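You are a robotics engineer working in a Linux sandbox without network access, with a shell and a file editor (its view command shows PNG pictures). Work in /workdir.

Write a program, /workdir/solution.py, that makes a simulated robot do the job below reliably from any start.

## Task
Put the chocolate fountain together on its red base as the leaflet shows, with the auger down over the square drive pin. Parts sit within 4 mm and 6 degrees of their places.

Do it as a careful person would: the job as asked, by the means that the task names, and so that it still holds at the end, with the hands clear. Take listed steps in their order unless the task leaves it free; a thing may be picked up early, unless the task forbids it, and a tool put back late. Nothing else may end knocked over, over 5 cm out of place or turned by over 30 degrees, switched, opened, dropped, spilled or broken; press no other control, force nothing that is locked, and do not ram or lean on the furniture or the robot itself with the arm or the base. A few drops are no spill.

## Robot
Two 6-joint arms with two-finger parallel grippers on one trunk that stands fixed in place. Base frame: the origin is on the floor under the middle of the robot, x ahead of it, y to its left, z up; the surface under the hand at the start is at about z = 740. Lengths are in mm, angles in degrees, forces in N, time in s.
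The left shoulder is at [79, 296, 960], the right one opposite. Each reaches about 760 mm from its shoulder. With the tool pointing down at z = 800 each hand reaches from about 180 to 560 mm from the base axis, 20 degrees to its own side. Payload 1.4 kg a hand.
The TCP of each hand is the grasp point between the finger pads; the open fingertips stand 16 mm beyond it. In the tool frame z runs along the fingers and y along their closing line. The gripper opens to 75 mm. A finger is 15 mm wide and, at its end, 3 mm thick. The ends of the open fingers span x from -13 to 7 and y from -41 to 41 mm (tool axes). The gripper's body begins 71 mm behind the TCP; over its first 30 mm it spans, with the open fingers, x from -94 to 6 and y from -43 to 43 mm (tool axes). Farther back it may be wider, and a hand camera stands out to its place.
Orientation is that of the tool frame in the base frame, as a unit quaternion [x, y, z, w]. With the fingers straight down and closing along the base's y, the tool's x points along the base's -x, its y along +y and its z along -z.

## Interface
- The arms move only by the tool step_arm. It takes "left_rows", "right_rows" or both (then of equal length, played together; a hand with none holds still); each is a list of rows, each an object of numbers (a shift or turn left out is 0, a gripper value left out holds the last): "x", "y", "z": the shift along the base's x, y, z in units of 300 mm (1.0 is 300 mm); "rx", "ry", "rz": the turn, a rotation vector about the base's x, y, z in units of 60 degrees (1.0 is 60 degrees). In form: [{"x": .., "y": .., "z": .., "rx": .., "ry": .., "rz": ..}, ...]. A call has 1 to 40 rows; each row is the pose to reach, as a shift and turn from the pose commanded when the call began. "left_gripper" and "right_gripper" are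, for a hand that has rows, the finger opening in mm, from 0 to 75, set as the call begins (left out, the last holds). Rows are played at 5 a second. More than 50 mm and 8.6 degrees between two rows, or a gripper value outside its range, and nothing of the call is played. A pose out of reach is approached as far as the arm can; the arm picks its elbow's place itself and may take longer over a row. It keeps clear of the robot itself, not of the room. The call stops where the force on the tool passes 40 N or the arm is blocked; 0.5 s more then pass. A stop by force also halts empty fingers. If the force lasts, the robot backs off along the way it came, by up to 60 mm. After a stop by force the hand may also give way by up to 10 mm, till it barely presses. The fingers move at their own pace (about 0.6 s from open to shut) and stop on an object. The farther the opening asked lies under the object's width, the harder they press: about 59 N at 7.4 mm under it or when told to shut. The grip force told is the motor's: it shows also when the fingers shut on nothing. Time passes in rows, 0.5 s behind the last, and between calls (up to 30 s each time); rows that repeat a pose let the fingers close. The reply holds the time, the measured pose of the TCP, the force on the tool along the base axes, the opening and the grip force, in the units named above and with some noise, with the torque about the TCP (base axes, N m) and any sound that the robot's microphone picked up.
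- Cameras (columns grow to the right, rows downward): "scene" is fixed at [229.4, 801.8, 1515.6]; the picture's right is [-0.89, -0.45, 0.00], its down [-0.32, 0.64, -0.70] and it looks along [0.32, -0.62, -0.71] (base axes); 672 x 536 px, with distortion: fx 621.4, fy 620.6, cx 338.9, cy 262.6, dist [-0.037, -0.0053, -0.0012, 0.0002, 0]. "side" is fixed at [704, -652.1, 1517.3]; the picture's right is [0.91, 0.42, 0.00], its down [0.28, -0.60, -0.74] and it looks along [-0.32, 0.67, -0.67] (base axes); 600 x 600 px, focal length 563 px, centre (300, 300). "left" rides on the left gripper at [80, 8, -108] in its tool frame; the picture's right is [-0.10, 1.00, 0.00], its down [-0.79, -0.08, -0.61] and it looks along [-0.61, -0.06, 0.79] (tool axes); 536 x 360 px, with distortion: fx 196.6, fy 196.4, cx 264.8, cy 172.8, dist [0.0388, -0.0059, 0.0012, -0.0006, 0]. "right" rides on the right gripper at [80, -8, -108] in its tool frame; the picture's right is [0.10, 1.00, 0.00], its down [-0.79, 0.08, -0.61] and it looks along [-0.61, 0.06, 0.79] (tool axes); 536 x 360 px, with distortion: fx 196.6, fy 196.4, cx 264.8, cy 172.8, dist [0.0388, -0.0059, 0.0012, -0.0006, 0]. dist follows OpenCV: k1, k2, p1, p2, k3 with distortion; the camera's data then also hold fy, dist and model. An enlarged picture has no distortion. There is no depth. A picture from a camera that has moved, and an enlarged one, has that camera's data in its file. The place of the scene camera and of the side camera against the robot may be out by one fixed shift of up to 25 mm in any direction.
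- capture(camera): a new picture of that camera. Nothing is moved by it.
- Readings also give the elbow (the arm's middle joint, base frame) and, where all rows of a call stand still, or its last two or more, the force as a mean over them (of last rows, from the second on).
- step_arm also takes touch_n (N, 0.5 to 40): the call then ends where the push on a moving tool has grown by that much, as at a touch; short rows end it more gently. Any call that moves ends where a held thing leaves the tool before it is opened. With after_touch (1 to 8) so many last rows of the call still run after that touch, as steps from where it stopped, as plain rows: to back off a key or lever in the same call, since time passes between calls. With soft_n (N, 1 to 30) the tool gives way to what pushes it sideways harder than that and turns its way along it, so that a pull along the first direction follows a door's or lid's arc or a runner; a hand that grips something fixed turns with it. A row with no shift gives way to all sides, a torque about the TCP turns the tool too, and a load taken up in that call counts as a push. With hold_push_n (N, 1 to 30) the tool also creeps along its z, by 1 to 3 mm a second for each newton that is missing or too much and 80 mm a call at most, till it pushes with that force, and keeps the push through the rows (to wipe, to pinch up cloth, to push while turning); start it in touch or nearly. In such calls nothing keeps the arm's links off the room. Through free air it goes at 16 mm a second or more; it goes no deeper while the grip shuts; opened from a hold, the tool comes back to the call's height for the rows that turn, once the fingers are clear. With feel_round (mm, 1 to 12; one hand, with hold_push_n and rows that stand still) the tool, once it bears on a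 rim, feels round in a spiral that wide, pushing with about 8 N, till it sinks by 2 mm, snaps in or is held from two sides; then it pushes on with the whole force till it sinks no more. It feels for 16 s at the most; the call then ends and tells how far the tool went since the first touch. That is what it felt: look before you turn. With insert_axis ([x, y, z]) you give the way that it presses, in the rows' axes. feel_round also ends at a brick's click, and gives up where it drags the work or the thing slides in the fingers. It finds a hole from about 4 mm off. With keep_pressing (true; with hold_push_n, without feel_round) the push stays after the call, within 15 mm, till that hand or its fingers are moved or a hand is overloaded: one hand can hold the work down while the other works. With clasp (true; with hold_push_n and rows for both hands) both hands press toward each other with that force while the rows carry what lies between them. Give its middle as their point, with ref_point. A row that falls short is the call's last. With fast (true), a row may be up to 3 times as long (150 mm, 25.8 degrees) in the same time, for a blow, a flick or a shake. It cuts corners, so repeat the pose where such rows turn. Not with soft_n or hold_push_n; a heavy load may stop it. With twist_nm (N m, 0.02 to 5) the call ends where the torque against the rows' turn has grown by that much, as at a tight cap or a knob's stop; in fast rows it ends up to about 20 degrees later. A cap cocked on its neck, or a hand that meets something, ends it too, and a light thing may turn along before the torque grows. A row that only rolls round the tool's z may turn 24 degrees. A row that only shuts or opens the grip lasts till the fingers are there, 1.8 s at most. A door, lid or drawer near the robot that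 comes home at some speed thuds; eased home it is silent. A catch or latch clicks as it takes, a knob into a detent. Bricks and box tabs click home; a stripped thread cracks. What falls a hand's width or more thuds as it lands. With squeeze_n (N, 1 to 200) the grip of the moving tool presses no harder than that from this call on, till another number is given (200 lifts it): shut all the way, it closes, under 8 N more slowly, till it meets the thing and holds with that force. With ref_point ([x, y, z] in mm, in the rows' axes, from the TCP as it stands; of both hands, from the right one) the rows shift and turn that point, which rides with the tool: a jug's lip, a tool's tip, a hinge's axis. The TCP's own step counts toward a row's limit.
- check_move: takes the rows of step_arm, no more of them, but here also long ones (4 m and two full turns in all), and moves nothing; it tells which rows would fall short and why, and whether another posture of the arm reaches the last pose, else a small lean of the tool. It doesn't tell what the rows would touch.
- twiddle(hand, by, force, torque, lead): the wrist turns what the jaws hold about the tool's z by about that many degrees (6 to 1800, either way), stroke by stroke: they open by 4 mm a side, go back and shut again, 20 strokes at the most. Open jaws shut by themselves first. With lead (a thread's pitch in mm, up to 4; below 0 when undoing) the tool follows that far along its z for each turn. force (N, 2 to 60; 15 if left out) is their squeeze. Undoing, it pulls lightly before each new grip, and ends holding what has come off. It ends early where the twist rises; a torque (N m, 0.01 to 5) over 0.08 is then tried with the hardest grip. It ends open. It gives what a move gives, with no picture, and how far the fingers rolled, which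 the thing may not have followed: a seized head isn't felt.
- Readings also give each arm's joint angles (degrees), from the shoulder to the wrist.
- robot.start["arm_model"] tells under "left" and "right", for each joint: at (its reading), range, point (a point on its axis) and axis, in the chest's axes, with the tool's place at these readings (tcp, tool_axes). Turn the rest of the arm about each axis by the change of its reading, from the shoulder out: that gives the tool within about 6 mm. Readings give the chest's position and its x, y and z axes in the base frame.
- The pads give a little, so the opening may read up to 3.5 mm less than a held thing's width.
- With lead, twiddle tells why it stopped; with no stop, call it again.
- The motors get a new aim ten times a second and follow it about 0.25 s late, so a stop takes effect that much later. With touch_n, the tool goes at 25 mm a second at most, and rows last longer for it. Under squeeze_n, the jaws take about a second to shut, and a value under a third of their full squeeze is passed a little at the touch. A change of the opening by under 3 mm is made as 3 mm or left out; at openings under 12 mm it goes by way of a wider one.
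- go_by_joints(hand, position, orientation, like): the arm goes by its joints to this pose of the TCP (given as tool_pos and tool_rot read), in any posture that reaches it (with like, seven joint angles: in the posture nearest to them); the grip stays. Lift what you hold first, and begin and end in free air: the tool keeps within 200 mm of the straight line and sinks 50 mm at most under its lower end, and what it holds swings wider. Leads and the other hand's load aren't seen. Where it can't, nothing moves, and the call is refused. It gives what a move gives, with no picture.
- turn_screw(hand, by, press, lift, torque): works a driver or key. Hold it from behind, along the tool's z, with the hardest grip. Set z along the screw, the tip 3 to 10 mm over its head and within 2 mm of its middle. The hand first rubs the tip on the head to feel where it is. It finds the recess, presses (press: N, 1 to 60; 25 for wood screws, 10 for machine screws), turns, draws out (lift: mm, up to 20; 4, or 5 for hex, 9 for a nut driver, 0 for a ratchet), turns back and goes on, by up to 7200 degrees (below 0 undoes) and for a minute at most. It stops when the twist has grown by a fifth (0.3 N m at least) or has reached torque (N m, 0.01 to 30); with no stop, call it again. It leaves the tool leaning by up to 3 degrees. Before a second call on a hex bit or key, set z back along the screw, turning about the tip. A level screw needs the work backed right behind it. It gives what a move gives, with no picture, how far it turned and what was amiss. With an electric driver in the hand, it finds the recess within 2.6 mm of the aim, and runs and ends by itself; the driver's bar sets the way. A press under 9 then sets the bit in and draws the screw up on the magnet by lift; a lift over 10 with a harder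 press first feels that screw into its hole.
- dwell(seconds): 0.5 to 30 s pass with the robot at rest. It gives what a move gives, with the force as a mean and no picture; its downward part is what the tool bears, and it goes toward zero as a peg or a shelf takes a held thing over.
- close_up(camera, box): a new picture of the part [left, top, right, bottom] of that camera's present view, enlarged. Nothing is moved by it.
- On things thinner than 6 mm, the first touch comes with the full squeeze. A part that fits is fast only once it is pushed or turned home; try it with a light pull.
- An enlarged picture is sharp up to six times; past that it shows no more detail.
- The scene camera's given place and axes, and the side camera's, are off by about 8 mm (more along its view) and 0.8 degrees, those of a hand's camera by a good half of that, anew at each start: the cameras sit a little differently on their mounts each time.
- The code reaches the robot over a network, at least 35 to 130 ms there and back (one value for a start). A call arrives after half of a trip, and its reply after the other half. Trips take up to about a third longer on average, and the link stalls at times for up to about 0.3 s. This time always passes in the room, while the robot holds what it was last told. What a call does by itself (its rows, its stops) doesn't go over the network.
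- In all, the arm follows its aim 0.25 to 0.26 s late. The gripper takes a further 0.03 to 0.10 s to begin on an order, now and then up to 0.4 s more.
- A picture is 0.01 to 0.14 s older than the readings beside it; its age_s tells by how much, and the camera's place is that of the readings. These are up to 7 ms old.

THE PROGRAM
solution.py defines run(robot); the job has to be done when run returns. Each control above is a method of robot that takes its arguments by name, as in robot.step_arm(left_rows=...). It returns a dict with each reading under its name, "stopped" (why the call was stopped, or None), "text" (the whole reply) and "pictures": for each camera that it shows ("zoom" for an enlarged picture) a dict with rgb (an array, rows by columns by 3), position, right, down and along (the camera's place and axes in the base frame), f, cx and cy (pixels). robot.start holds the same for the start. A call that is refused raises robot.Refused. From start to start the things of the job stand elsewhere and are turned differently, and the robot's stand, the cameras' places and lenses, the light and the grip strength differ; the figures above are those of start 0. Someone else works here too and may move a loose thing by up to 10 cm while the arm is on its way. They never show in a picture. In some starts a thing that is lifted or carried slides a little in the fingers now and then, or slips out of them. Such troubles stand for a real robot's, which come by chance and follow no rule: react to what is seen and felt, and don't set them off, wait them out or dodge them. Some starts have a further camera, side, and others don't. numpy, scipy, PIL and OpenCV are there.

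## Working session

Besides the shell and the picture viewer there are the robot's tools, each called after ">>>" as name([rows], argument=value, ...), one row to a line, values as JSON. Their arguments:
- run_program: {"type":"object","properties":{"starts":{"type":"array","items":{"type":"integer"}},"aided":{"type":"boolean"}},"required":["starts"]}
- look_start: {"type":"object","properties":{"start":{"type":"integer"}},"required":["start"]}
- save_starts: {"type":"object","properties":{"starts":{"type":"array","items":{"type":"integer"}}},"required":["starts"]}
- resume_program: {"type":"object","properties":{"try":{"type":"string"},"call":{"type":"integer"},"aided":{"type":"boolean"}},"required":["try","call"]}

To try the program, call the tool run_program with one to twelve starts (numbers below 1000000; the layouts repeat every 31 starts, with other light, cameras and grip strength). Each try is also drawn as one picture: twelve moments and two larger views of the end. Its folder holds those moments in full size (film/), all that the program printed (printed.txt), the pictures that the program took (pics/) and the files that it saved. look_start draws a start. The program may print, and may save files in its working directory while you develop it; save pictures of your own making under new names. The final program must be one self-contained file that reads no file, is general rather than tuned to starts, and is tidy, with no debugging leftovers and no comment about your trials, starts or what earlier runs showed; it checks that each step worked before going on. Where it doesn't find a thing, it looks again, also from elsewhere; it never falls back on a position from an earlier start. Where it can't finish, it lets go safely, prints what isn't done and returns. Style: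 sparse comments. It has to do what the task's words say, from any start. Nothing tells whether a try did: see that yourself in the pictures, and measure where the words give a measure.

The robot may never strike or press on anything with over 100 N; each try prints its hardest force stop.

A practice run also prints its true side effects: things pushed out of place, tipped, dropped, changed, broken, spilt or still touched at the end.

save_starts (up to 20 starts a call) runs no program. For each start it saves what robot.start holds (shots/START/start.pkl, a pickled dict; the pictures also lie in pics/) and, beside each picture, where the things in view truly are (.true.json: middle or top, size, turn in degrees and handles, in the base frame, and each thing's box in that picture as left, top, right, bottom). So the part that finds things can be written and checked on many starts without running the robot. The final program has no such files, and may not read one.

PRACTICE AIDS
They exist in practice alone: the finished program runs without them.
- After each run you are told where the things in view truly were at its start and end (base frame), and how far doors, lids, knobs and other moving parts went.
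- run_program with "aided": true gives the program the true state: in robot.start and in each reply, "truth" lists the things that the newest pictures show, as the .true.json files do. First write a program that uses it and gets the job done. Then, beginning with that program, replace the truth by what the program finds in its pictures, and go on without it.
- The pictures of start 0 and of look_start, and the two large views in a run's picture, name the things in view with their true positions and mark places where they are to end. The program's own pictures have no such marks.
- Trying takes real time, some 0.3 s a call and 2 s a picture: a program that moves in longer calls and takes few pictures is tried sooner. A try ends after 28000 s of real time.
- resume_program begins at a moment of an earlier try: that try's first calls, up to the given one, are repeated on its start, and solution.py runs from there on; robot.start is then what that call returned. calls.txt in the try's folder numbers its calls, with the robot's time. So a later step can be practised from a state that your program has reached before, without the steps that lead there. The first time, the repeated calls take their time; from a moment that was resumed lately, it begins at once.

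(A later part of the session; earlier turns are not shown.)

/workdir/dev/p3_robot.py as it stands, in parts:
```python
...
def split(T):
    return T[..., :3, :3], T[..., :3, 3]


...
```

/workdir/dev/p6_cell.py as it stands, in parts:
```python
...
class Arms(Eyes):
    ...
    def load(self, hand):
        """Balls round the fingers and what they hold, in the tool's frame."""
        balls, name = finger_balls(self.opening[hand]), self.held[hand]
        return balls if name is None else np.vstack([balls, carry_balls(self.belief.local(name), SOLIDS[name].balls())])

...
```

```bash
cd /workdir; cat dev/slips.py; diff dev/old/v3/p5_plan.py dev/p5_plan.py | head -300; ls dev/z5.py dev/z6.py dev/z7.py; cat dev/z5.py dev/z6.py dev/z7.py | head -120
```

```text
import pickle,glob,sys,numpy as np
short=lambda n:n.replace('fountain ','').replace('tower ','')
for d in sorted(glob.glob(f'/workdir/runs/{sys.argv[1]}*')):
    f=open(d+'/moves.pkl','rb'); R=[]
    while True:
        try: R.append(pickle.load(f))
        except Exception: break
    for h in ('left','right'):
      g=None
      for i,(n,k,kw,r) in enumerate(R):
        if kw.get(h+'_gripper')==0: g=i
        if g is not None and kw.get(h+'_gripper',0)>0: g=None
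        if g is not None and i>g and (r[h+'_opening']<10 or 'left the tool' in (r['stopped'] or '')):
            p=np.array(R[g][3][h+'_tool_pos']); T=min([t for t in R[g][3]['truth'] if 'peg' not in t['name']],key=lambda t:np.linalg.norm(np.array(t['centre'])-p))
            end=[t for q in R[i:i+12] for t in q[3].get('truth') or [] if t['name']==T['name']]
            print(d[14:],h,short(T['name']),'call',n,'dt %.1f'%(r['time_s']-R[g][3]['time_s']),'moved',(r[h+'_tool_pos']-p).round(),'rows',len(kw.get(h+'_rows',[])),(r['stopped'] or '')[:18],'from',T['centre'],'->',end and (end[-1]['centre'],end[-1]['tilt'])); g=None
12c12
<     'long tube': Part(65, 36, (45, 52, 80), 'bowl', 74, 92, 238),
---
>     'long tube': Part(67, 36, (45, 52, 80), 'bowl', 74, 92, 238),
14c14
<     'short tube': Part(45, 36, (35, 48, 70), 'long tube', 165, 179, 238),
---
>     'short tube': Part(46, 36, (35, 48, 70), 'long tube', 165, 179, 238),
18,19c18,29
< TIP = np.array([6.5, 0, 16])
< WAYS_IN = ((60, 50), (25, 70), (80, 20))
---
> # for a part that can topple: the tilt at which it lies, and two holds on it (height on its axis, width there), with
> # the hand's camera towards its foot and towards its top
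> TOPPLED = {
>     'auger': (90, (4, 17), (10, 17)),
>     'long tube': (86.2, (80, 36), (38, 36)),
>     'short tube': (90, (60, 36), (8, 44)),
>     'crown': (74.7, (26, 56), (4, 44)),
> }
> TIP, PAD = np.array([6.5, 0, 16]), np.array([0, 0, 10])
> # where the hand starts from: so far back, up, and back along its fingers
> WAYS_IN = np.array([(60, 50, 0), (25, 70, 0), (80, 20, 0)])
> WAYS_DOWN = np.array([(0, 0, 75)])
21,22c31,32
< Plan = namedtuple('Plan', 'score hand grip standoff')
< NO_PLAN = Plan(-np.inf, None, None, None)
---
> SPINS = np.arange(0, 360, 5) * DEG
> Plan = namedtuple('Plan', 'score hand grip way opening width rescue', defaults=(None,) * 6)
28a39
>     tried: the tool poses of the grips so far.
31,32c42,43
<     def __init__(self, hand, error, things, others=None, unknown=0):
<         self.hand, self.things, self.others, self.unknown = hand, things, others, unknown
---
>     def __init__(self, hand, error, things, others=None, unknown=0, tried=()):
>         self.hand, self.things, self.others, self.unknown, self.tried = hand, things, others, unknown, tried
78,79c89,103
< def grips(name, spins, tilts):
<     """Tool poses in the part's frame, with the part's axis across the ends of the finger pads."""
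---
> def toppled(T):
>     return T[2, 2] < 0.7
> 
> 
> def resting(name, degrees):
>     """The part on the table with its top tilted that far towards x, and its middle over the origin."""
>     (r, z), tilt = SOLIDS[name].line.T, degrees * DEG
>     return frame(turn([0, tilt, 0]), [-SHAPES[name].middle[2] * np.sin(tilt), 0, max(r * np.sin(tilt) - z * np.cos(tilt))])
> 
> 
> def grips(name, spins, tilts, span=38):
>     """Tool poses in the part's frame, with its axis across the ends of the finger pads.
> 
>     On the auger the pads cover that span, with a turn of the flight in its middle, so that three turns bear.
>     """
82,83c106,111
<     beyond = np.interp(tilts, [0, 45 * DEG], [-5, 2.5]) - dot(tip, ahead)
<     return frame(R, (PARTS[name].tips - tip[..., 2:]) * UP + beyond[..., None] * ahead)
---
>     beyond, height = np.interp(tilts, [0, 45 * DEG], [-5, 2.5]), PARTS[name].tips
>     if name == 'auger':
>         sunk = np.maximum(span * (1.25 * np.sin(tilts) - np.cos(tilts)) - 17, 4)
>         beyond, flight = sunk * np.sin(tilts), Auger.FIRST + Auger.PITCH * (spins / (2 * np.pi) + 0.25)
>         height = height + (flight - height - sunk * np.cos(tilts) - span / 2) % (Auger.PITCH / 2)
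>     return frame(R, (height - tip[..., 2])[..., None] * UP + (beyond - dot(tip, ahead))[..., None] * ahead)
86,87c114,116
< def backed_off(T, back, up):
<     return moved(T, up * UP - back * unit(np.cross(T[..., :3, 1], UP)))
---
> def backed_off(T, way):
>     back, up, along = way
>     return moved(T, up * UP - back * unit(np.cross(T[..., :3, 1], UP)) - along * T[..., :3, 2])
107c136
<         poses = np.stack([T, moved(T, UP * rise / 2), moved(T, UP * rise), backed_off(T, *WAYS_IN[1])])
---
>         poses = np.stack([T, moved(T, UP * rise / 2), moved(T, UP * rise), backed_off(T, WAYS_IN[1])])
114a144,160
> def grip_scores(space, name, T, ways, opening):
>     """Rates tool poses T that grip the part, for each of the ways there."""
>     scores, fingers = np.full(T.shape[:-2] + (len(ways),), -np.inf), finger_balls(opening)
>     lowest = carry(T, np.vstack(on_both_fingers(FINGER_EDGE, opening)))[..., 2].min(-1)
>     keep = (space.posture(T).slack > 0) & (lowest > TABLE_Z + 0.5)
>     T = T[keep]
>     stale = sum(2 * np.exp(-(length(turn_vector(T[:, :3, :3] @ old[:3, :3].T)) / (12 * DEG)) ** 2
>                            - (length(T[:, :3, 3] - old[:3, 3]) / 30) ** 2) for old in space.tried if keep.any())
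>     for k, way in enumerate(ways if keep.any() else ()):
>         poses = np.stack([T, moved(T, HOVER * UP), backed_off(T, way / 2), backed_off(T, way)])
>         gap, slack = space.check(poses)
>         gap = np.minimum(gap, space.without(name).gap(carry_balls(poses, fingers), False) + 3)
>         gap[-1] = np.minimum(gap[-1], space.gap(carry_balls(poses[-1], fingers)) + 5)
>         scores[keep, k] = comfort(gap.min(0), slack.min(0)) - strain(space, T) - stale - 0.2 * k
>     return scores
> 
> 
116c162,169
<     """The grips that one hand can take on a part where it stands, with their scores."""
---
>     """Grips that one hand might take on a part where it is, with their scores. The rows differ in spin."""
>     SPINS = np.arange(0, 360, 7.5)[:, None] * DEG
> 
>     def __init__(self, space, name, options, costs, width, rescue=False):
>         self.space, self.options, pose = space.without(name), options, space.things[name]
>         self.ways, opening = (WAYS_DOWN, min(width + 16, WIDE_OPEN)) if toppled(pose) else (WAYS_IN, WIDE_OPEN)
>         self.plan = Plan(-np.inf, space.hand, None, None, opening, width, rescue)
>         self.scores = grip_scores(space, name, pose @ options, self.ways, opening) - costs[:, None]
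118,119c171,172
<     def __init__(self, space, name, least_tilt):
<         self.space, self.name, self.pose = space.without(name), name, space.things[name]
---
>     @classmethod
>     def usual(cls, space, name, least_tilt):
121,132c174,184
<         self.tilts = np.arange(least_tilt, most + 1, 4) * DEG
<         self.grips = grips(name, np.arange(0, 360, 7.5)[:, None] * DEG, self.tilts)
<         self.scores = np.full(self.grips.shape[:2] + (len(WAYS_IN),), -np.inf)
<         keep = space.posture(self.pose @ self.grips).slack > 0
<         T, fingers = self.pose @ self.grips[keep], finger_balls(WIDE_OPEN)
<         for k, (back, up) in enumerate(WAYS_IN if keep.any() else ()):
<             poses = np.stack([T, moved(T, HOVER * UP), backed_off(T, back / 2, up / 2), backed_off(T, back, up)])
<             gap, slack = space.check(poses)
<             gap = np.minimum(gap, self.space.gap(carry_balls(poses, fingers), False) + 3)
<             gap[-1] = np.minimum(gap[-1], space.gap(carry_balls(poses[-1], fingers)) + 5)
<             self.scores[keep, k] = comfort(gap.min(0), slack.min(0)) - strain(space, T) - 0.2 * k
<         self.scores -= (((self.tilts / DEG - best) / 25) ** 2)[:, None]
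---
>         tilts, spans = np.array(list(itertools.product(range(least_tilt, most + 1, 4),
>                                                        (38, 31, 25) if name == 'auger' else (38,)))).T
>         costs = ((tilts - best) / 25) ** 2 + ((38 - spans) / 5) ** 2
>         return cls(space, name, grips(name, cls.SPINS, tilts * DEG, spans), costs, PARTS[name].width)
> 
>     @classmethod
>     def makeshift(cls, space, name, reverse):
>         """Grips that are only good for laying a toppled part down elsewhere."""
>         (height, width), tilts = TOPPLED[name][1 + reverse], np.arange(50, 123, 6)
>         R = turn([np.pi * reverse, 0, 0]) @ aim(cls.SPINS, tilts * DEG)
>         return cls(space, name, frame(R, height * UP - R @ PAD), ((tilts - 90) / 40) ** 2, width, True)
134,135c186,187
<     def best(self, foot, rise):
<         """The best of them for bringing the part down at foot."""
---
>     def best(self, rate):
>         """The best of them, with the scores that rate gives for the other end of the carry."""
137,144c189,190
<             return NO_PLAN
<         if self.name == 'auger':
<             pin = self.space.things.get('pin', np.eye(4))[:3, :3]
<             there = np.max([seat_scores(self.space, foot, rise, frame(pin @ quarter, foot) @ self.grips)
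<                             for quarter in about_z(np.arange(4) * np.pi / 2)], 0)
<         else:
<             there = seat_scores(self.space, foot, rise, moved(self.grips[::2], foot)).max(0)
<         scores = self.scores + there[..., None]
---
>             return self.plan
>         scores = self.scores + rate()[..., None]
146c192,208
<         return Plan(scores.max(), self.space.hand, self.grips[i, j], WAYS_IN[k])
---
>         return self.plan._replace(score=scores.max(), grip=self.options[i, j], way=self.ways[k])
> 
>     def to_stand(self, foot, rise):
>         return self.best(lambda: seat_scores(self.space, foot, rise, moved(self.options[::2], foot)).max(0))
> 
>     def to_pin(self, foot, rise):
>         quarters = self.space.things.get('pin', np.eye(4))[:3, :3] @ about_z(np.arange(4) * np.pi / 2)
>         return self.best(lambda: np.max([seat_scores(self.space, foot, rise, frame(R, foot) @ self.options)
>                                          for R in quarters], 0))
> 
>     def to_lay(self, beds, onward):
>         return self.best(lambda: np.minimum(seat_scores(self.space, ORIGIN, HOVER, beds[:, None] @ self.options[0]),
>                                             onward[:, None]).max(0))
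> 
> 
> def best_plan(plans):
>     return max(plans, key=lambda plan: plan.score, default=Plan(-np.inf))
154,155c216,218
<     return max((Grips(space.among(things), name, part.tilts[0]).best(base + UP * part.seat, part.over - part.seat + HOVER)
<                 for space in spaces), key=lambda plan: plan.score)
---
>     carry_to = Grips.to_pin if name == 'auger' else Grips.to_stand
>     return best_plan(carry_to(Grips.usual(space.among(things), name, part.tilts[0]), base + UP * part.seat,
>                               part.over - part.seat + HOVER) for space in spaces)
158,159c221
< def free_spots(spaces, things, name, corners):
<     """Free places on the table between the corners, with scores for their room and for fitting the part from there."""
---
> def table_grid(corners):
163,168c225,239
<     grid = np.vstack([grid, np.c_[corners, np.full(len(corners), TABLE_Z)]])
<     gaps = spaces[0].among(things).without(name).gap(carry_balls(frame(t=grid), SOLIDS[name].balls()), False)
<     spots = []
<     for spot, gap in zip(grid[gaps > 18], gaps[gaps > 18]):
<         onward = plan_fitting(spaces, {**things, name: frame(t=spot)}, name).score if 'base' in things else 0
<         spots.append((spot, max(onward, -30) - (max(45 - gap, 0) / 15) ** 2))
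---
>     return np.vstack([grid, np.c_[corners, np.full(len(corners), TABLE_Z)]])
> 
> 
> def room_scores(space, name, poses):
>     gaps = space.without(name).gap(carry_balls(poses, SOLIDS[name].balls()), False)
>     return np.where(gaps > 18, -(np.maximum(45 - gaps, 0) / 15) ** 2, -np.inf)
> 
> 
> def free_spots(spaces, things, name, corners):
>     """Free places on the table between the corners, with scores for their room and for fitting the part from there."""
>     grid, spots = table_grid(corners), []
>     for spot, room in zip(grid, room_scores(spaces[0].among(things), name, frame(t=grid))):
>         if np.isfinite(room):
>             onward = plan_fitting(spaces, {**things, name: frame(t=spot)}, name).score if 'base' in things else 0
>             spots.append((spot, max(onward, -30) + room))
171a243,252
> def free_beds(spaces, name, corners):
>     """The best poses to lay the part in, and their scores for room and for taking the usual grip there."""
>     beds = (frame(about_z(SPINS[::3]), table_grid(corners)[:, None]) @ resting(name, TOPPLED[name][0])).reshape(-1, 4, 4)
>     tools = beds @ grips(name, np.zeros(1), np.full(1, min(57, PARTS[name].tilts[2]) * DEG))
>     scores = room_scores(spaces[0], name, beds) + np.max(
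>         [grip_scores(space.without(name), name, tools, WAYS_DOWN, PARTS[name].width + 16)[:, 0] for space in spaces], 0)
>     best = np.argsort(-scores)[:250]
>     return beds[best], scores[best]
> 
> 
174c255,256
<     best, options = NO_PLAN, [Grips(space.among(things), name, 14) for space in spaces]
---
>     best = Plan(-np.inf)
>     options = [Grips.usual(space.among(things), name, 45 if name == 'auger' else 14) for space in spaces]
177,178c259,260
<             plan = option.best(spot, HOVER)
<             best = max(best, plan._replace(score=min(plan.score, onward)), key=lambda p: p.score)
---
>             plan = option.to_stand(spot, HOVER)
>             best = best_plan([best, plan._replace(score=min(plan.score, onward))])
179a262,267
> 
> 
> def plan_rescue(spaces, name, corners):
>     """The best grip to lay a toppled part down where it can be gripped as usual."""
>     beds = free_beds(spaces, name, corners)
>     return best_plan(Grips.makeshift(space, name, reverse).to_lay(*beds) for space in spaces for reverse in (0, 1))
dev/z5.py
dev/z6.py
dev/z7.py
exec(open('rp.py').read())
ims=[]
for r,n,box_ in(('009',13,(180,0,420,240)),('008_start27',14,(0,240,360,600))):
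    c,cam,v,_=load(r,n); k=720/(box_[2]-box_[0]); im=cv2.resize(v.rgb[box_[1]:box_[3],box_[0]:box_[2]],(720,720),interpolation=cv2.INTER_CUBIC); im=(255*(im/255)**.6).astype(np.uint8)
    for h in HANDS:
        for b in carry_balls(inverse(c.pose(cam+' camera')),c.balls(h)):
            if b[2]>50: cv2.circle(im,tuple(int(x) for x in (v.pixels(b[:3])-box_[:2])*k),int(k*b[3]*v.f/b[2]),(255,255,0),1)
    ims.append(im)
mont(ims,list(range(2)),cols=2,size=(720,720))
exec(open('rp.py').read())
ims=[]
for r,n in(('010_start11',151),('010_start11',152),('010_start11',154),('010_start11',137)):
    c,cam,v,_=load(r,n); scr=c.screens(cam); im=cv2.resize(v.rgb,None,fx=1.3,fy=1.3,interpolation=cv2.INTER_CUBIC)
    T,S=c.belief.expect(cam+' camera','bowl',SHAPES['bowl'].middle); oth=[s for o in scr if o!='bowl' for s in scr[o]]
    draw(im,v,SHAPES['bowl'],*split(T),oth,(255,255,0),1.3); f=c.match(cam,v,'bowl',scr)
    d=difference(SHAPES['bowl'],f.R,f.t,*split(T)); print(cam,d[:3]@T[:3,:3],d[3:]@T[:3,:3]/DEG,np.sqrt(np.diag(S))[:3],f.support,f.strain, inverse(c.pose('base'))@c.pose('bowl')[:,3])
    ims.append(im)
mont(ims,list(range(4)),cols=2,size=(780,640))
exec(open('rp.py').read())
c,cam,v,_=load('010_start19',114); hand='left'; name='short tube'; part=PARTS[name]
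space=c.space(hand); rise=c.top()-part.seat
spins=np.arange(0,360,5)*DEG; seats=c.pose('pin')@frame(Rotation.from_rotvec(spins[:,None]*UP).as_matrix(),UP*part.seat)
spin=spins[seat_scores(space,name,c.foot(name),rise+35,c.holding(hand,seats)).argmax()]
goal=c.holding(hand,c.pose('pin')@frame(turn(UP*spin),UP*(part.seat+rise+35))); start=c.pose(hand); ex=c.load(hand)
print(space.check(np.array([start,goal]),ex), start[:3,3],goal[:3,3], Posture(hand,start@space.undo).angles/DEG)
P=np.array([moved(start,UP*z) for z in range(0,300,25)]); print(*space.check(P,ex),sep='\n')
```

```bash
cd /workdir/dev; python3 slips.py 01[012]; grep -h DROP ../runs/013*/log.txt | cut -c1-200; ls ../runs/012_start14; cat ../runs/012_start14/printed.txt | tail -20
```

```text
010_start8 left small tier call 445 dt 2.4 moved [-3.  3. 34.] rows 0  from [504.0, -47.0, 758.0] -> ([501.0, -44.0, 758.0], 0)
011_start0 left bowl call 185 dt 9.2 moved [ 31. -70. 101.] rows 17 stopped in row 5 ( from [479.0, 472.0, 760.0] -> ([493.0, 430.0, 760.0], 0)
012_start14 left large tier call 317 dt 10.9 moved [ 25.  19. 156.] rows 24 stopped in row 6 ( from [379.0, -62.0, 760.0] -> ([393.0, -49.0, 760.0], 0)
012_start14 left short tube call 447 dt 9.5 moved [-20. -19. 167.] rows 19 stopped in row 7 ( from [322.0, 150.0, 778.0] -> ([196.0, -33.0, 67.0], 90)
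012_start17 right crown call 45 dt 3.3 moved [ 2. -0. 31.] rows 2 stopped in row 2 ( from [562.0, -182.0, 755.0] -> ([568.0, -183.0, 755.0], 0)
012_start18 left small tier call 572 dt 4.9 moved [ 2. -2. 41.] rows 2 stopped in row 2 ( from [390.0, -307.0, 758.0] -> ([390.0, -308.0, 758.0], 0)
012_start7 left large tier call 140 dt 3.0 moved [ 3. -3. 36.] rows 2 stopped in row 2 ( from [247.0, 118.0, 760.0] -> ([244.0, 120.0, 760.0], 0)
012_start7 left short tube call 592 dt 18.4 moved [ 2.  0. 37.] rows 2 stopped in row 2 ( from [394.0, 301.0, 943.0] -> ([395.0, 299.0, 943.0], 4)
141 DROP small tier row 7 24 at [498. -65. 150.] base [409. 200.] [([512.0, -89.0, 774.0], 21, -152.0), ([512.0, -89.0, 774.0], 21, -152.0)] pic 55
175 DROP large tier row 4 19 at [396. -31. 124.] base [409. 200.] [([384.0, -29.0, 760.0], 0, -89.0), ([384.0, -29.0, 760.0], 0, -89.0)] pic 66
242 DROP auger row 13 26 at [583. 215. 312.] base [409. 201.] [([532.0, 290.0, 752.0], 90, 154.0), ([532.0, 290.0, 752.0], 90, 154.0)] pic 83
277 DROP short tube row 5 22 at [576. 292. 152.] base [409. 201.] [([623.0, 264.0, 762.0], 90, 64.0), ([623.0, 264.0, 762.0], 90, 64.0)] pic 94
315 DROP long tube row 3 24 at [574. 379. 122.] base [409. 201.] [([511.0, 424.0, 761.0], 86, 43.0), ([511.0, 424.0, 761.0], 86, 43.0)] pic 105
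140 DROP small tier row 17 24 at [433. 157. 217.] base [458. 263.] [([423.0, -59.0, 758.0], 180, -134.0), ([423.0, -59.0, 758.0], 180, -134.0)] pic 52
179 DROP large tier row 4 18 at [354.  55. 121.] base [458. 263.] [([352.0, 35.0, 760.0], 0, -90.0), ([352.0, 35.0, 760.0], 0, -90.0)] pic 63
243 DROP auger row 16 21 at [450. 272. 230.] base [459. 263.] [([473.0, 282.0, 887.0], 0, -120.0), ([473.0, 282.0, 887.0], 0, -120.0)] pic 80
277 DROP short tube row 4 19 at [360. 388. 148.] base [459. 264.] [([322.0, 464.0, 762.0], 90, 32.0), ([322.0, 464.0, 762.0], 90, 32.0)] pic 91
319 DROP long tube row 4 21 at [655. 300. 146.] base [458. 264.] [([625.0, 374.0, 761.0], 86, -158.0), ([625.0, 374.0, 761.0], 86, -158.0)] pic 102
211 DROP small tier row 1 25 at [334. -92.  61.] base [400. 266.] [([332.0, -122.0, 758.0], 0, 91.0), ([332.0, -122.0, 758.0], 0, 91.0)] pic 74
245 DROP large tier row 3 20 at [443.  14. 111.] base [400. 266.] [([446.0, 27.0, 760.0], 0, -14.0), ([446.0, 27.0, 760.0], 0, -14.0)] pic 85
288 DROP crown row 24 26 at [412. 255. 268.] base [400. 266.] [([423.0, 239.0, 829.0], 0, 82.0), ([423.0, 239.0, 829.0], 0, 82.0)] pic 96
325 DROP auger row 6 14 at [491. 335. 157.] base [400. 266.] [([507.0, 347.0, 813.0], 0, -110.0), ([507.0, 347.0, 813.0], 0, -110.0)] pic 107
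360 DROP short tube row 1 18 at [642. 369.  60.] base [400. 266.] [([504.0, 84.0, 761.0], 90, 65.0), ([504.0, 84.0, 761.0], 90, 65.0)] pic 118
392 DROP long tube row 6 21 at [573. 402. 113.] base [400. 266.] [([663.0, 428.0, 761.0], 86, 100.0), ([663.0, 428.0, 761.0], 86, 100.0)] pic 129
149 DROP small tier row 21 27 at [460. 197. 234.] base [425. 266.] [([487.0, 118.0, 758.0], 180, -78.0), ([487.0, 118.0, 758.0], 180, -78.0)] pic 52
187 DROP large tier row 12 20 at [473. 163. 204.] base [425. 266.] [([492.0, 33.0, 764.0], 167, 76.0), ([492.0, 33.0, 764.0], 167, 76.0)] pic 63
222 DROP crown row 8 18 at [393. 128. 155.] base [426. 266.] [([450.0, 153.0, 755.0], 0, -100.0), ([450.0, 153.0, 755.0], 0, -100.0)] pic 74
259 DROP auger row 3 17 at [602. 400. 134.] base [426. 266.] [([615.0, 402.0, 825.0], 0, -106.0), ([615.0, 402.0, 825.0], 0, -106.0)] pic 85
295 DROP short tube row 2 17 at [626. 198.  90.] base [425. 265.] [([645.0, 280.0, 762.0], 90, -79.0), ([645.0, 280.0, 762.0], 90, -79.0)] pic 96
333 DROP long tube row 6 16 at [562. 297. 147.] base [426. 266.] [([574.0, 242.0, 761.0], 86, 8.0), ([574.0, 242.0, 761.0], 86, 8.0)] pic 107
282 DROP small tier row 14 27 at [481. 114. 173.] base [478. 318.] [([473.0, 100.0, 778.0], 26, 166.0), ([473.0, 100.0, 778.0], 26, 166.0)] pic 94
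330 DROP crown row 19 28 at [447. 152. 276.] base [478. 318.] [([305.0, 257.0, 755.0], 0, 161.0), ([305.0, 257.0, 755.0], 0, 161.0)] pic 109
369 DROP auger row 2 18 at [653. 374. 117.] base [478. 318.] [([653.0, 287.0, 752.0], 90, 113.0), ([653.0, 287.0, 752.0], 90, 113.0)] pic 120
402 DROP short tube row 6 22 at [374. 123. 189.] base [478. 318.] [([370.0, 68.0, 762.0], 90, -173.0), ([370.0, 68.0, 762.0], 90, -173.0)] pic 131
198 DROP small tier row 6 25 at [ 463. -126.  105.] base [374. 182.] [([479.0, -134.0, 758.0], 0, -53.0), ([479.0, -134.0, 758.0], 0, -53.0)] pic 64
230 DROP large tier row 8 19 at [368.  -9. 189.] base [374. 182.] [([379.0, 10.0, 760.0], 0, -82.0), ([379.0, 10.0, 760.0], 0, -82.0)] pic 75
269 DROP crown row 1 21 at [688. 230.  70.] base [374. 182.] [([707.0, 224.0, 755.0], 0, 144.0), ([707.0, 224.0, 755.0], 0, 144.0)] pic 86
302 DROP auger row 2 18 at [595. 333.  97.] base [374. 182.] [([507.0, 313.0, 752.0], 90, 152.0), ([507.0, 313.0, 752.0], 90, 152.0)] pic 97
345 DROP short tube row 2 16 at [557. 201. 104.] base [374. 182.] [([524.0, 252.0, 762.0], 90, -148.0), ([524.0, 252.0, 762.0], 90, -148.0)] pic 108
380 DROP long tube row 1 18 at [548. -39.  69.] base [374. 182.] [([494.0, -57.0, 761.0], 86, -105.0), ([494.0, -57.0, 761.0], 86, -105.0)] pic 119
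146 DROP small tier row 4 24 at [428. -85.  89.] base [533. 229.] [([427.0, -112.0, 758.0], 0, -20.0), ([427.0, -112.0, 758.0], 0, -20.0)] pic 52
183 DROP large tier row 5 19 at [423.   7. 160.] base [532. 229.] [([426.0, 13.0, 760.0], 0, -72.0), ([426.0, 13.0, 760.0], 0, -72.0)] pic 63
224 DROP crown row 1 22 at [548. -85.  53.] base [533. 229.] [([547.0, -140.0, 765.0], 75, -178.0), ([547.0, -140.0, 765.0], 75, -178.0)] pic 74
265 DROP auger row 8 15 at [631. 252. 159.] base [533. 229.] [([661.0, 251.0, 813.0], 0, -124.0), ([661.0, 251.0, 813.0], 0, -124.0)] pic 85
302 DROP short tube row 2 17 at [363. 139.  82.] base [533. 229.] [([629.0, 34.0, 22.0], 90, 173.0), ([629.0, 34.0, 22.0], 90, 173.0)] pic 96
339 DROP long tube row 1 16 at [527. 397.  75.] base [533. 229.] [([596.0, 437.0, 761.0], 86, -53.0), ([596.0, 437.0, 761.0], 86, -53.0)] pic 107
151 DROP small tier row 1 23 at [ 412. -117.   57.] base [505. 218.] [([411.0, -138.0, 758.0], 0, -95.0), ([411.0, -138.0, 758.0], 0, -95.0)] pic 53
188 DROP large tier row 7 18 at [480.  41. 178.] base [505. 218.] [([476.0, 15.0, 760.0], 0, -89.0), ([476.0, 15.0, 760.0], 0, -89.0)] pic 64
228 DROP crown row 10 30 at [492. -87. 127.] base [505. 218.] [([359.0, -82.0, 755.0], 180, -88.0), ([359.0, -82.0, 755.0], 180, -88.0)] pic 75
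264 DROP auger row 1 17 at [669. 382.  92.] base [506. 218.] [([683.0, 364.0, 825.0], 0, -125.0), ([683.0, 364.0, 825.0], 0, -125.0)] pic 86
304 DROP short tube row 6 23 at [582. -23. 108.] base [506. 219.] [([548.0, -138.0, 762.0], 90, 18.0), ([548.0, -138.0, 762.0], 90, 18.0)] pic 97
345 DROP long tube row 4 18 at [723. 270. 119.] base [506. 219.] [([763.0, 115.0, 795.0], 180, 168.0), ([763.0, 115.0, 795.0], 180, 168.0)] pic 108
211 DROP small tier row 3 29 at [ 439. -268.   71.] base [454. 170.] [([434.0, -280.0, 758.0], 0, -174.0), ([434.0, -280.0, 758.0], 0, -174.0)] pic 75
247 DROP large tier row 1 19 at [396. -85.  68.] base [454. 170.] [([398.0, -91.0, 760.0], 0, -77.0), ([398.0, -91.0, 760.0], 0, -77.0)] pic 86
285 DROP crown row 6 18 at [530.  14. 141.] base [454. 170.] [([638.0, 47.0, 755.0], 0, 159.0), ([638.0, 47.0, 755.0], 0, 159.0)] pic 97
323 DROP auger row 14 17 at [480. 194. 152.] base [454. 170.] [([466.0, 150.0, 826.0], 90, 131.0), ([466.0, 150.0, 826.0], 90, 131.0)] pic 108
356 DROP short tube row 3 17 at [594.  69. 102.] base [454. 170.] [([582.0, 134.0, 762.0], 90, 176.0), ([582.0, 134.0, 762.0], 90, 176.0)] pic 119
395 DROP long tube row 5 23 at [621. 379. 100.] base [454. 170.] [([690.0, 488.0, 761.0], 86, -32.0), ([690.0, 488.0, 761.0], 86, -32.0)] pic 130
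160 DROP small tier row 4 23 at [416. -50.  90.] base [348. 220.] [([414.0, -69.0, 758.0], 0, -2.0), ([414.0, -69.0, 758.0], 0, -2.0)] pic 63
193 DROP large tier row 9 21 at [366.  24. 172.] base [348. 220.] [([327.0, 10.0, 760.0], 0, -61.0), ([327.0, 10.0, 760.0], 0, -61.0)] pic 74
225 DROP crown row 2 17 at [496.  65.  84.] base [347. 220.] [([494.0, 65.0, 755.0], 0, -173.0), ([494.0, 65.0, 755.0], 0, -173.0)] pic 85
259 DROP auger row 2 17 at [470. 429. 110.] base [347. 220.] [([471.0, 442.0, 825.0], 0, -96.0), ([471.0, 442.0, 825.0], 0, -96.0)] pic 96
321 DROP long tube row 2 23 at [469. 503.  69.] base [347. 220.] [([401.0, 523.0, 761.0], 86, 95.0), ([401.0, 523.0, 761.0], 86, 95.0)] pic 114
calls.txt
dbg
film
film.png
log.txt
moves.pkl
printed.txt
solution.py
Setback: the large tier slipped out of the left hand
Setback: the short tube slipped out of the left hand
Setback: not found: short tube
Setback: not found: short tube
Not fitted: short tube, small tier, crown
```

```bash
cd /workdir/dev; rm -rf ../runs/*/pics; python3 - <<'E'
import pickle,glob,numpy as np,collections
O=collections.defaultdict(list)
for d in sorted(glob.glob('/workdir/runs/01[0123]*')):
    f=open(d+'/moves.pkl','rb'); R=[]; truth={}
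    while True:
        try: R.append(pickle.load(f))
        except Exception: break
    for n,k,kw,r in R:
        for t in r.get('truth') or []: truth[t['name']]=t
        for h in('left','right'):
            if kw.get(h+'_gripper')==0:
                p=np.array(r[h+'_tool_pos']); T=min([t for t in truth.values() if 'peg' not in t['name']],key=lambda t:np.linalg.norm(np.array(t['centre'])-p))
                O[T['name']].append(r[h+'_opening'])
for k,v in O.items(): print(k,len(v),np.sort(v)[:6],np.median(v),np.sort(v)[-4:])
E
grep -h "grip miss" ../runs/01[0123]*/log.txt | awk '{print}' | sed 's/.*\[//;s/\]//' | python3 -c "
import sys,numpy as np
a=np.array([[float(x) for x in l.split()] for l in sys.stdin]); print(len(a),np.percentile(np.linalg.norm(a,axis=1),[50,90,98,100]))"
grep -h " mv " ../runs/012*/log.txt | sed 's/.* st \[//;s/\].*//' | python3 -c "
import sys,numpy as np
a=np.array([[float(x) for x in l.split()] for l in sys.stdin]); print(len(a),np.percentile(np.linalg.norm(a,axis=1),[50,90,98,99.5,100]))"
```

```text
fountain bowl 40 [26.9 26.9 26.9 26.9 26.9 26.9] 27.4 [27.8 27.8 27.8 27.8]
fountain auger 39 [19.8 22.6 22.8 22.9 23.  23. ] 24.2 [25.  25.1 42.3 43.2]
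long tower tube 38 [34.2 34.4 34.5 34.6 34.7 34.8] 35.0 [35.4 35.4 35.4 41.2]
large fountain tier 38 [42.1 42.2 42.2 42.2 42.2 42.2] 43.05 [43.4 43.4 43.4 43.6]
short tower tube 55 [34.2 34.2 34.2 34.2 34.2 34.2] 34.7 [35.1 35.1 35.1 35.2]
small fountain tier 38 [41.9 42.  42.  42.1 42.1 42.2] 42.6 [43.2 43.2 43.2 43.3]
fountain crown 46 [53.5 53.6 53.6 53.6 53.6 53.6] 54.5 [55. 55. 55. 55.]
294 [ 0.76811457  1.69388834  3.49712371 11.14899099]
4244 [  3.79143766   9.98238397  13.97423781  16.95092259 259.22540385]
```

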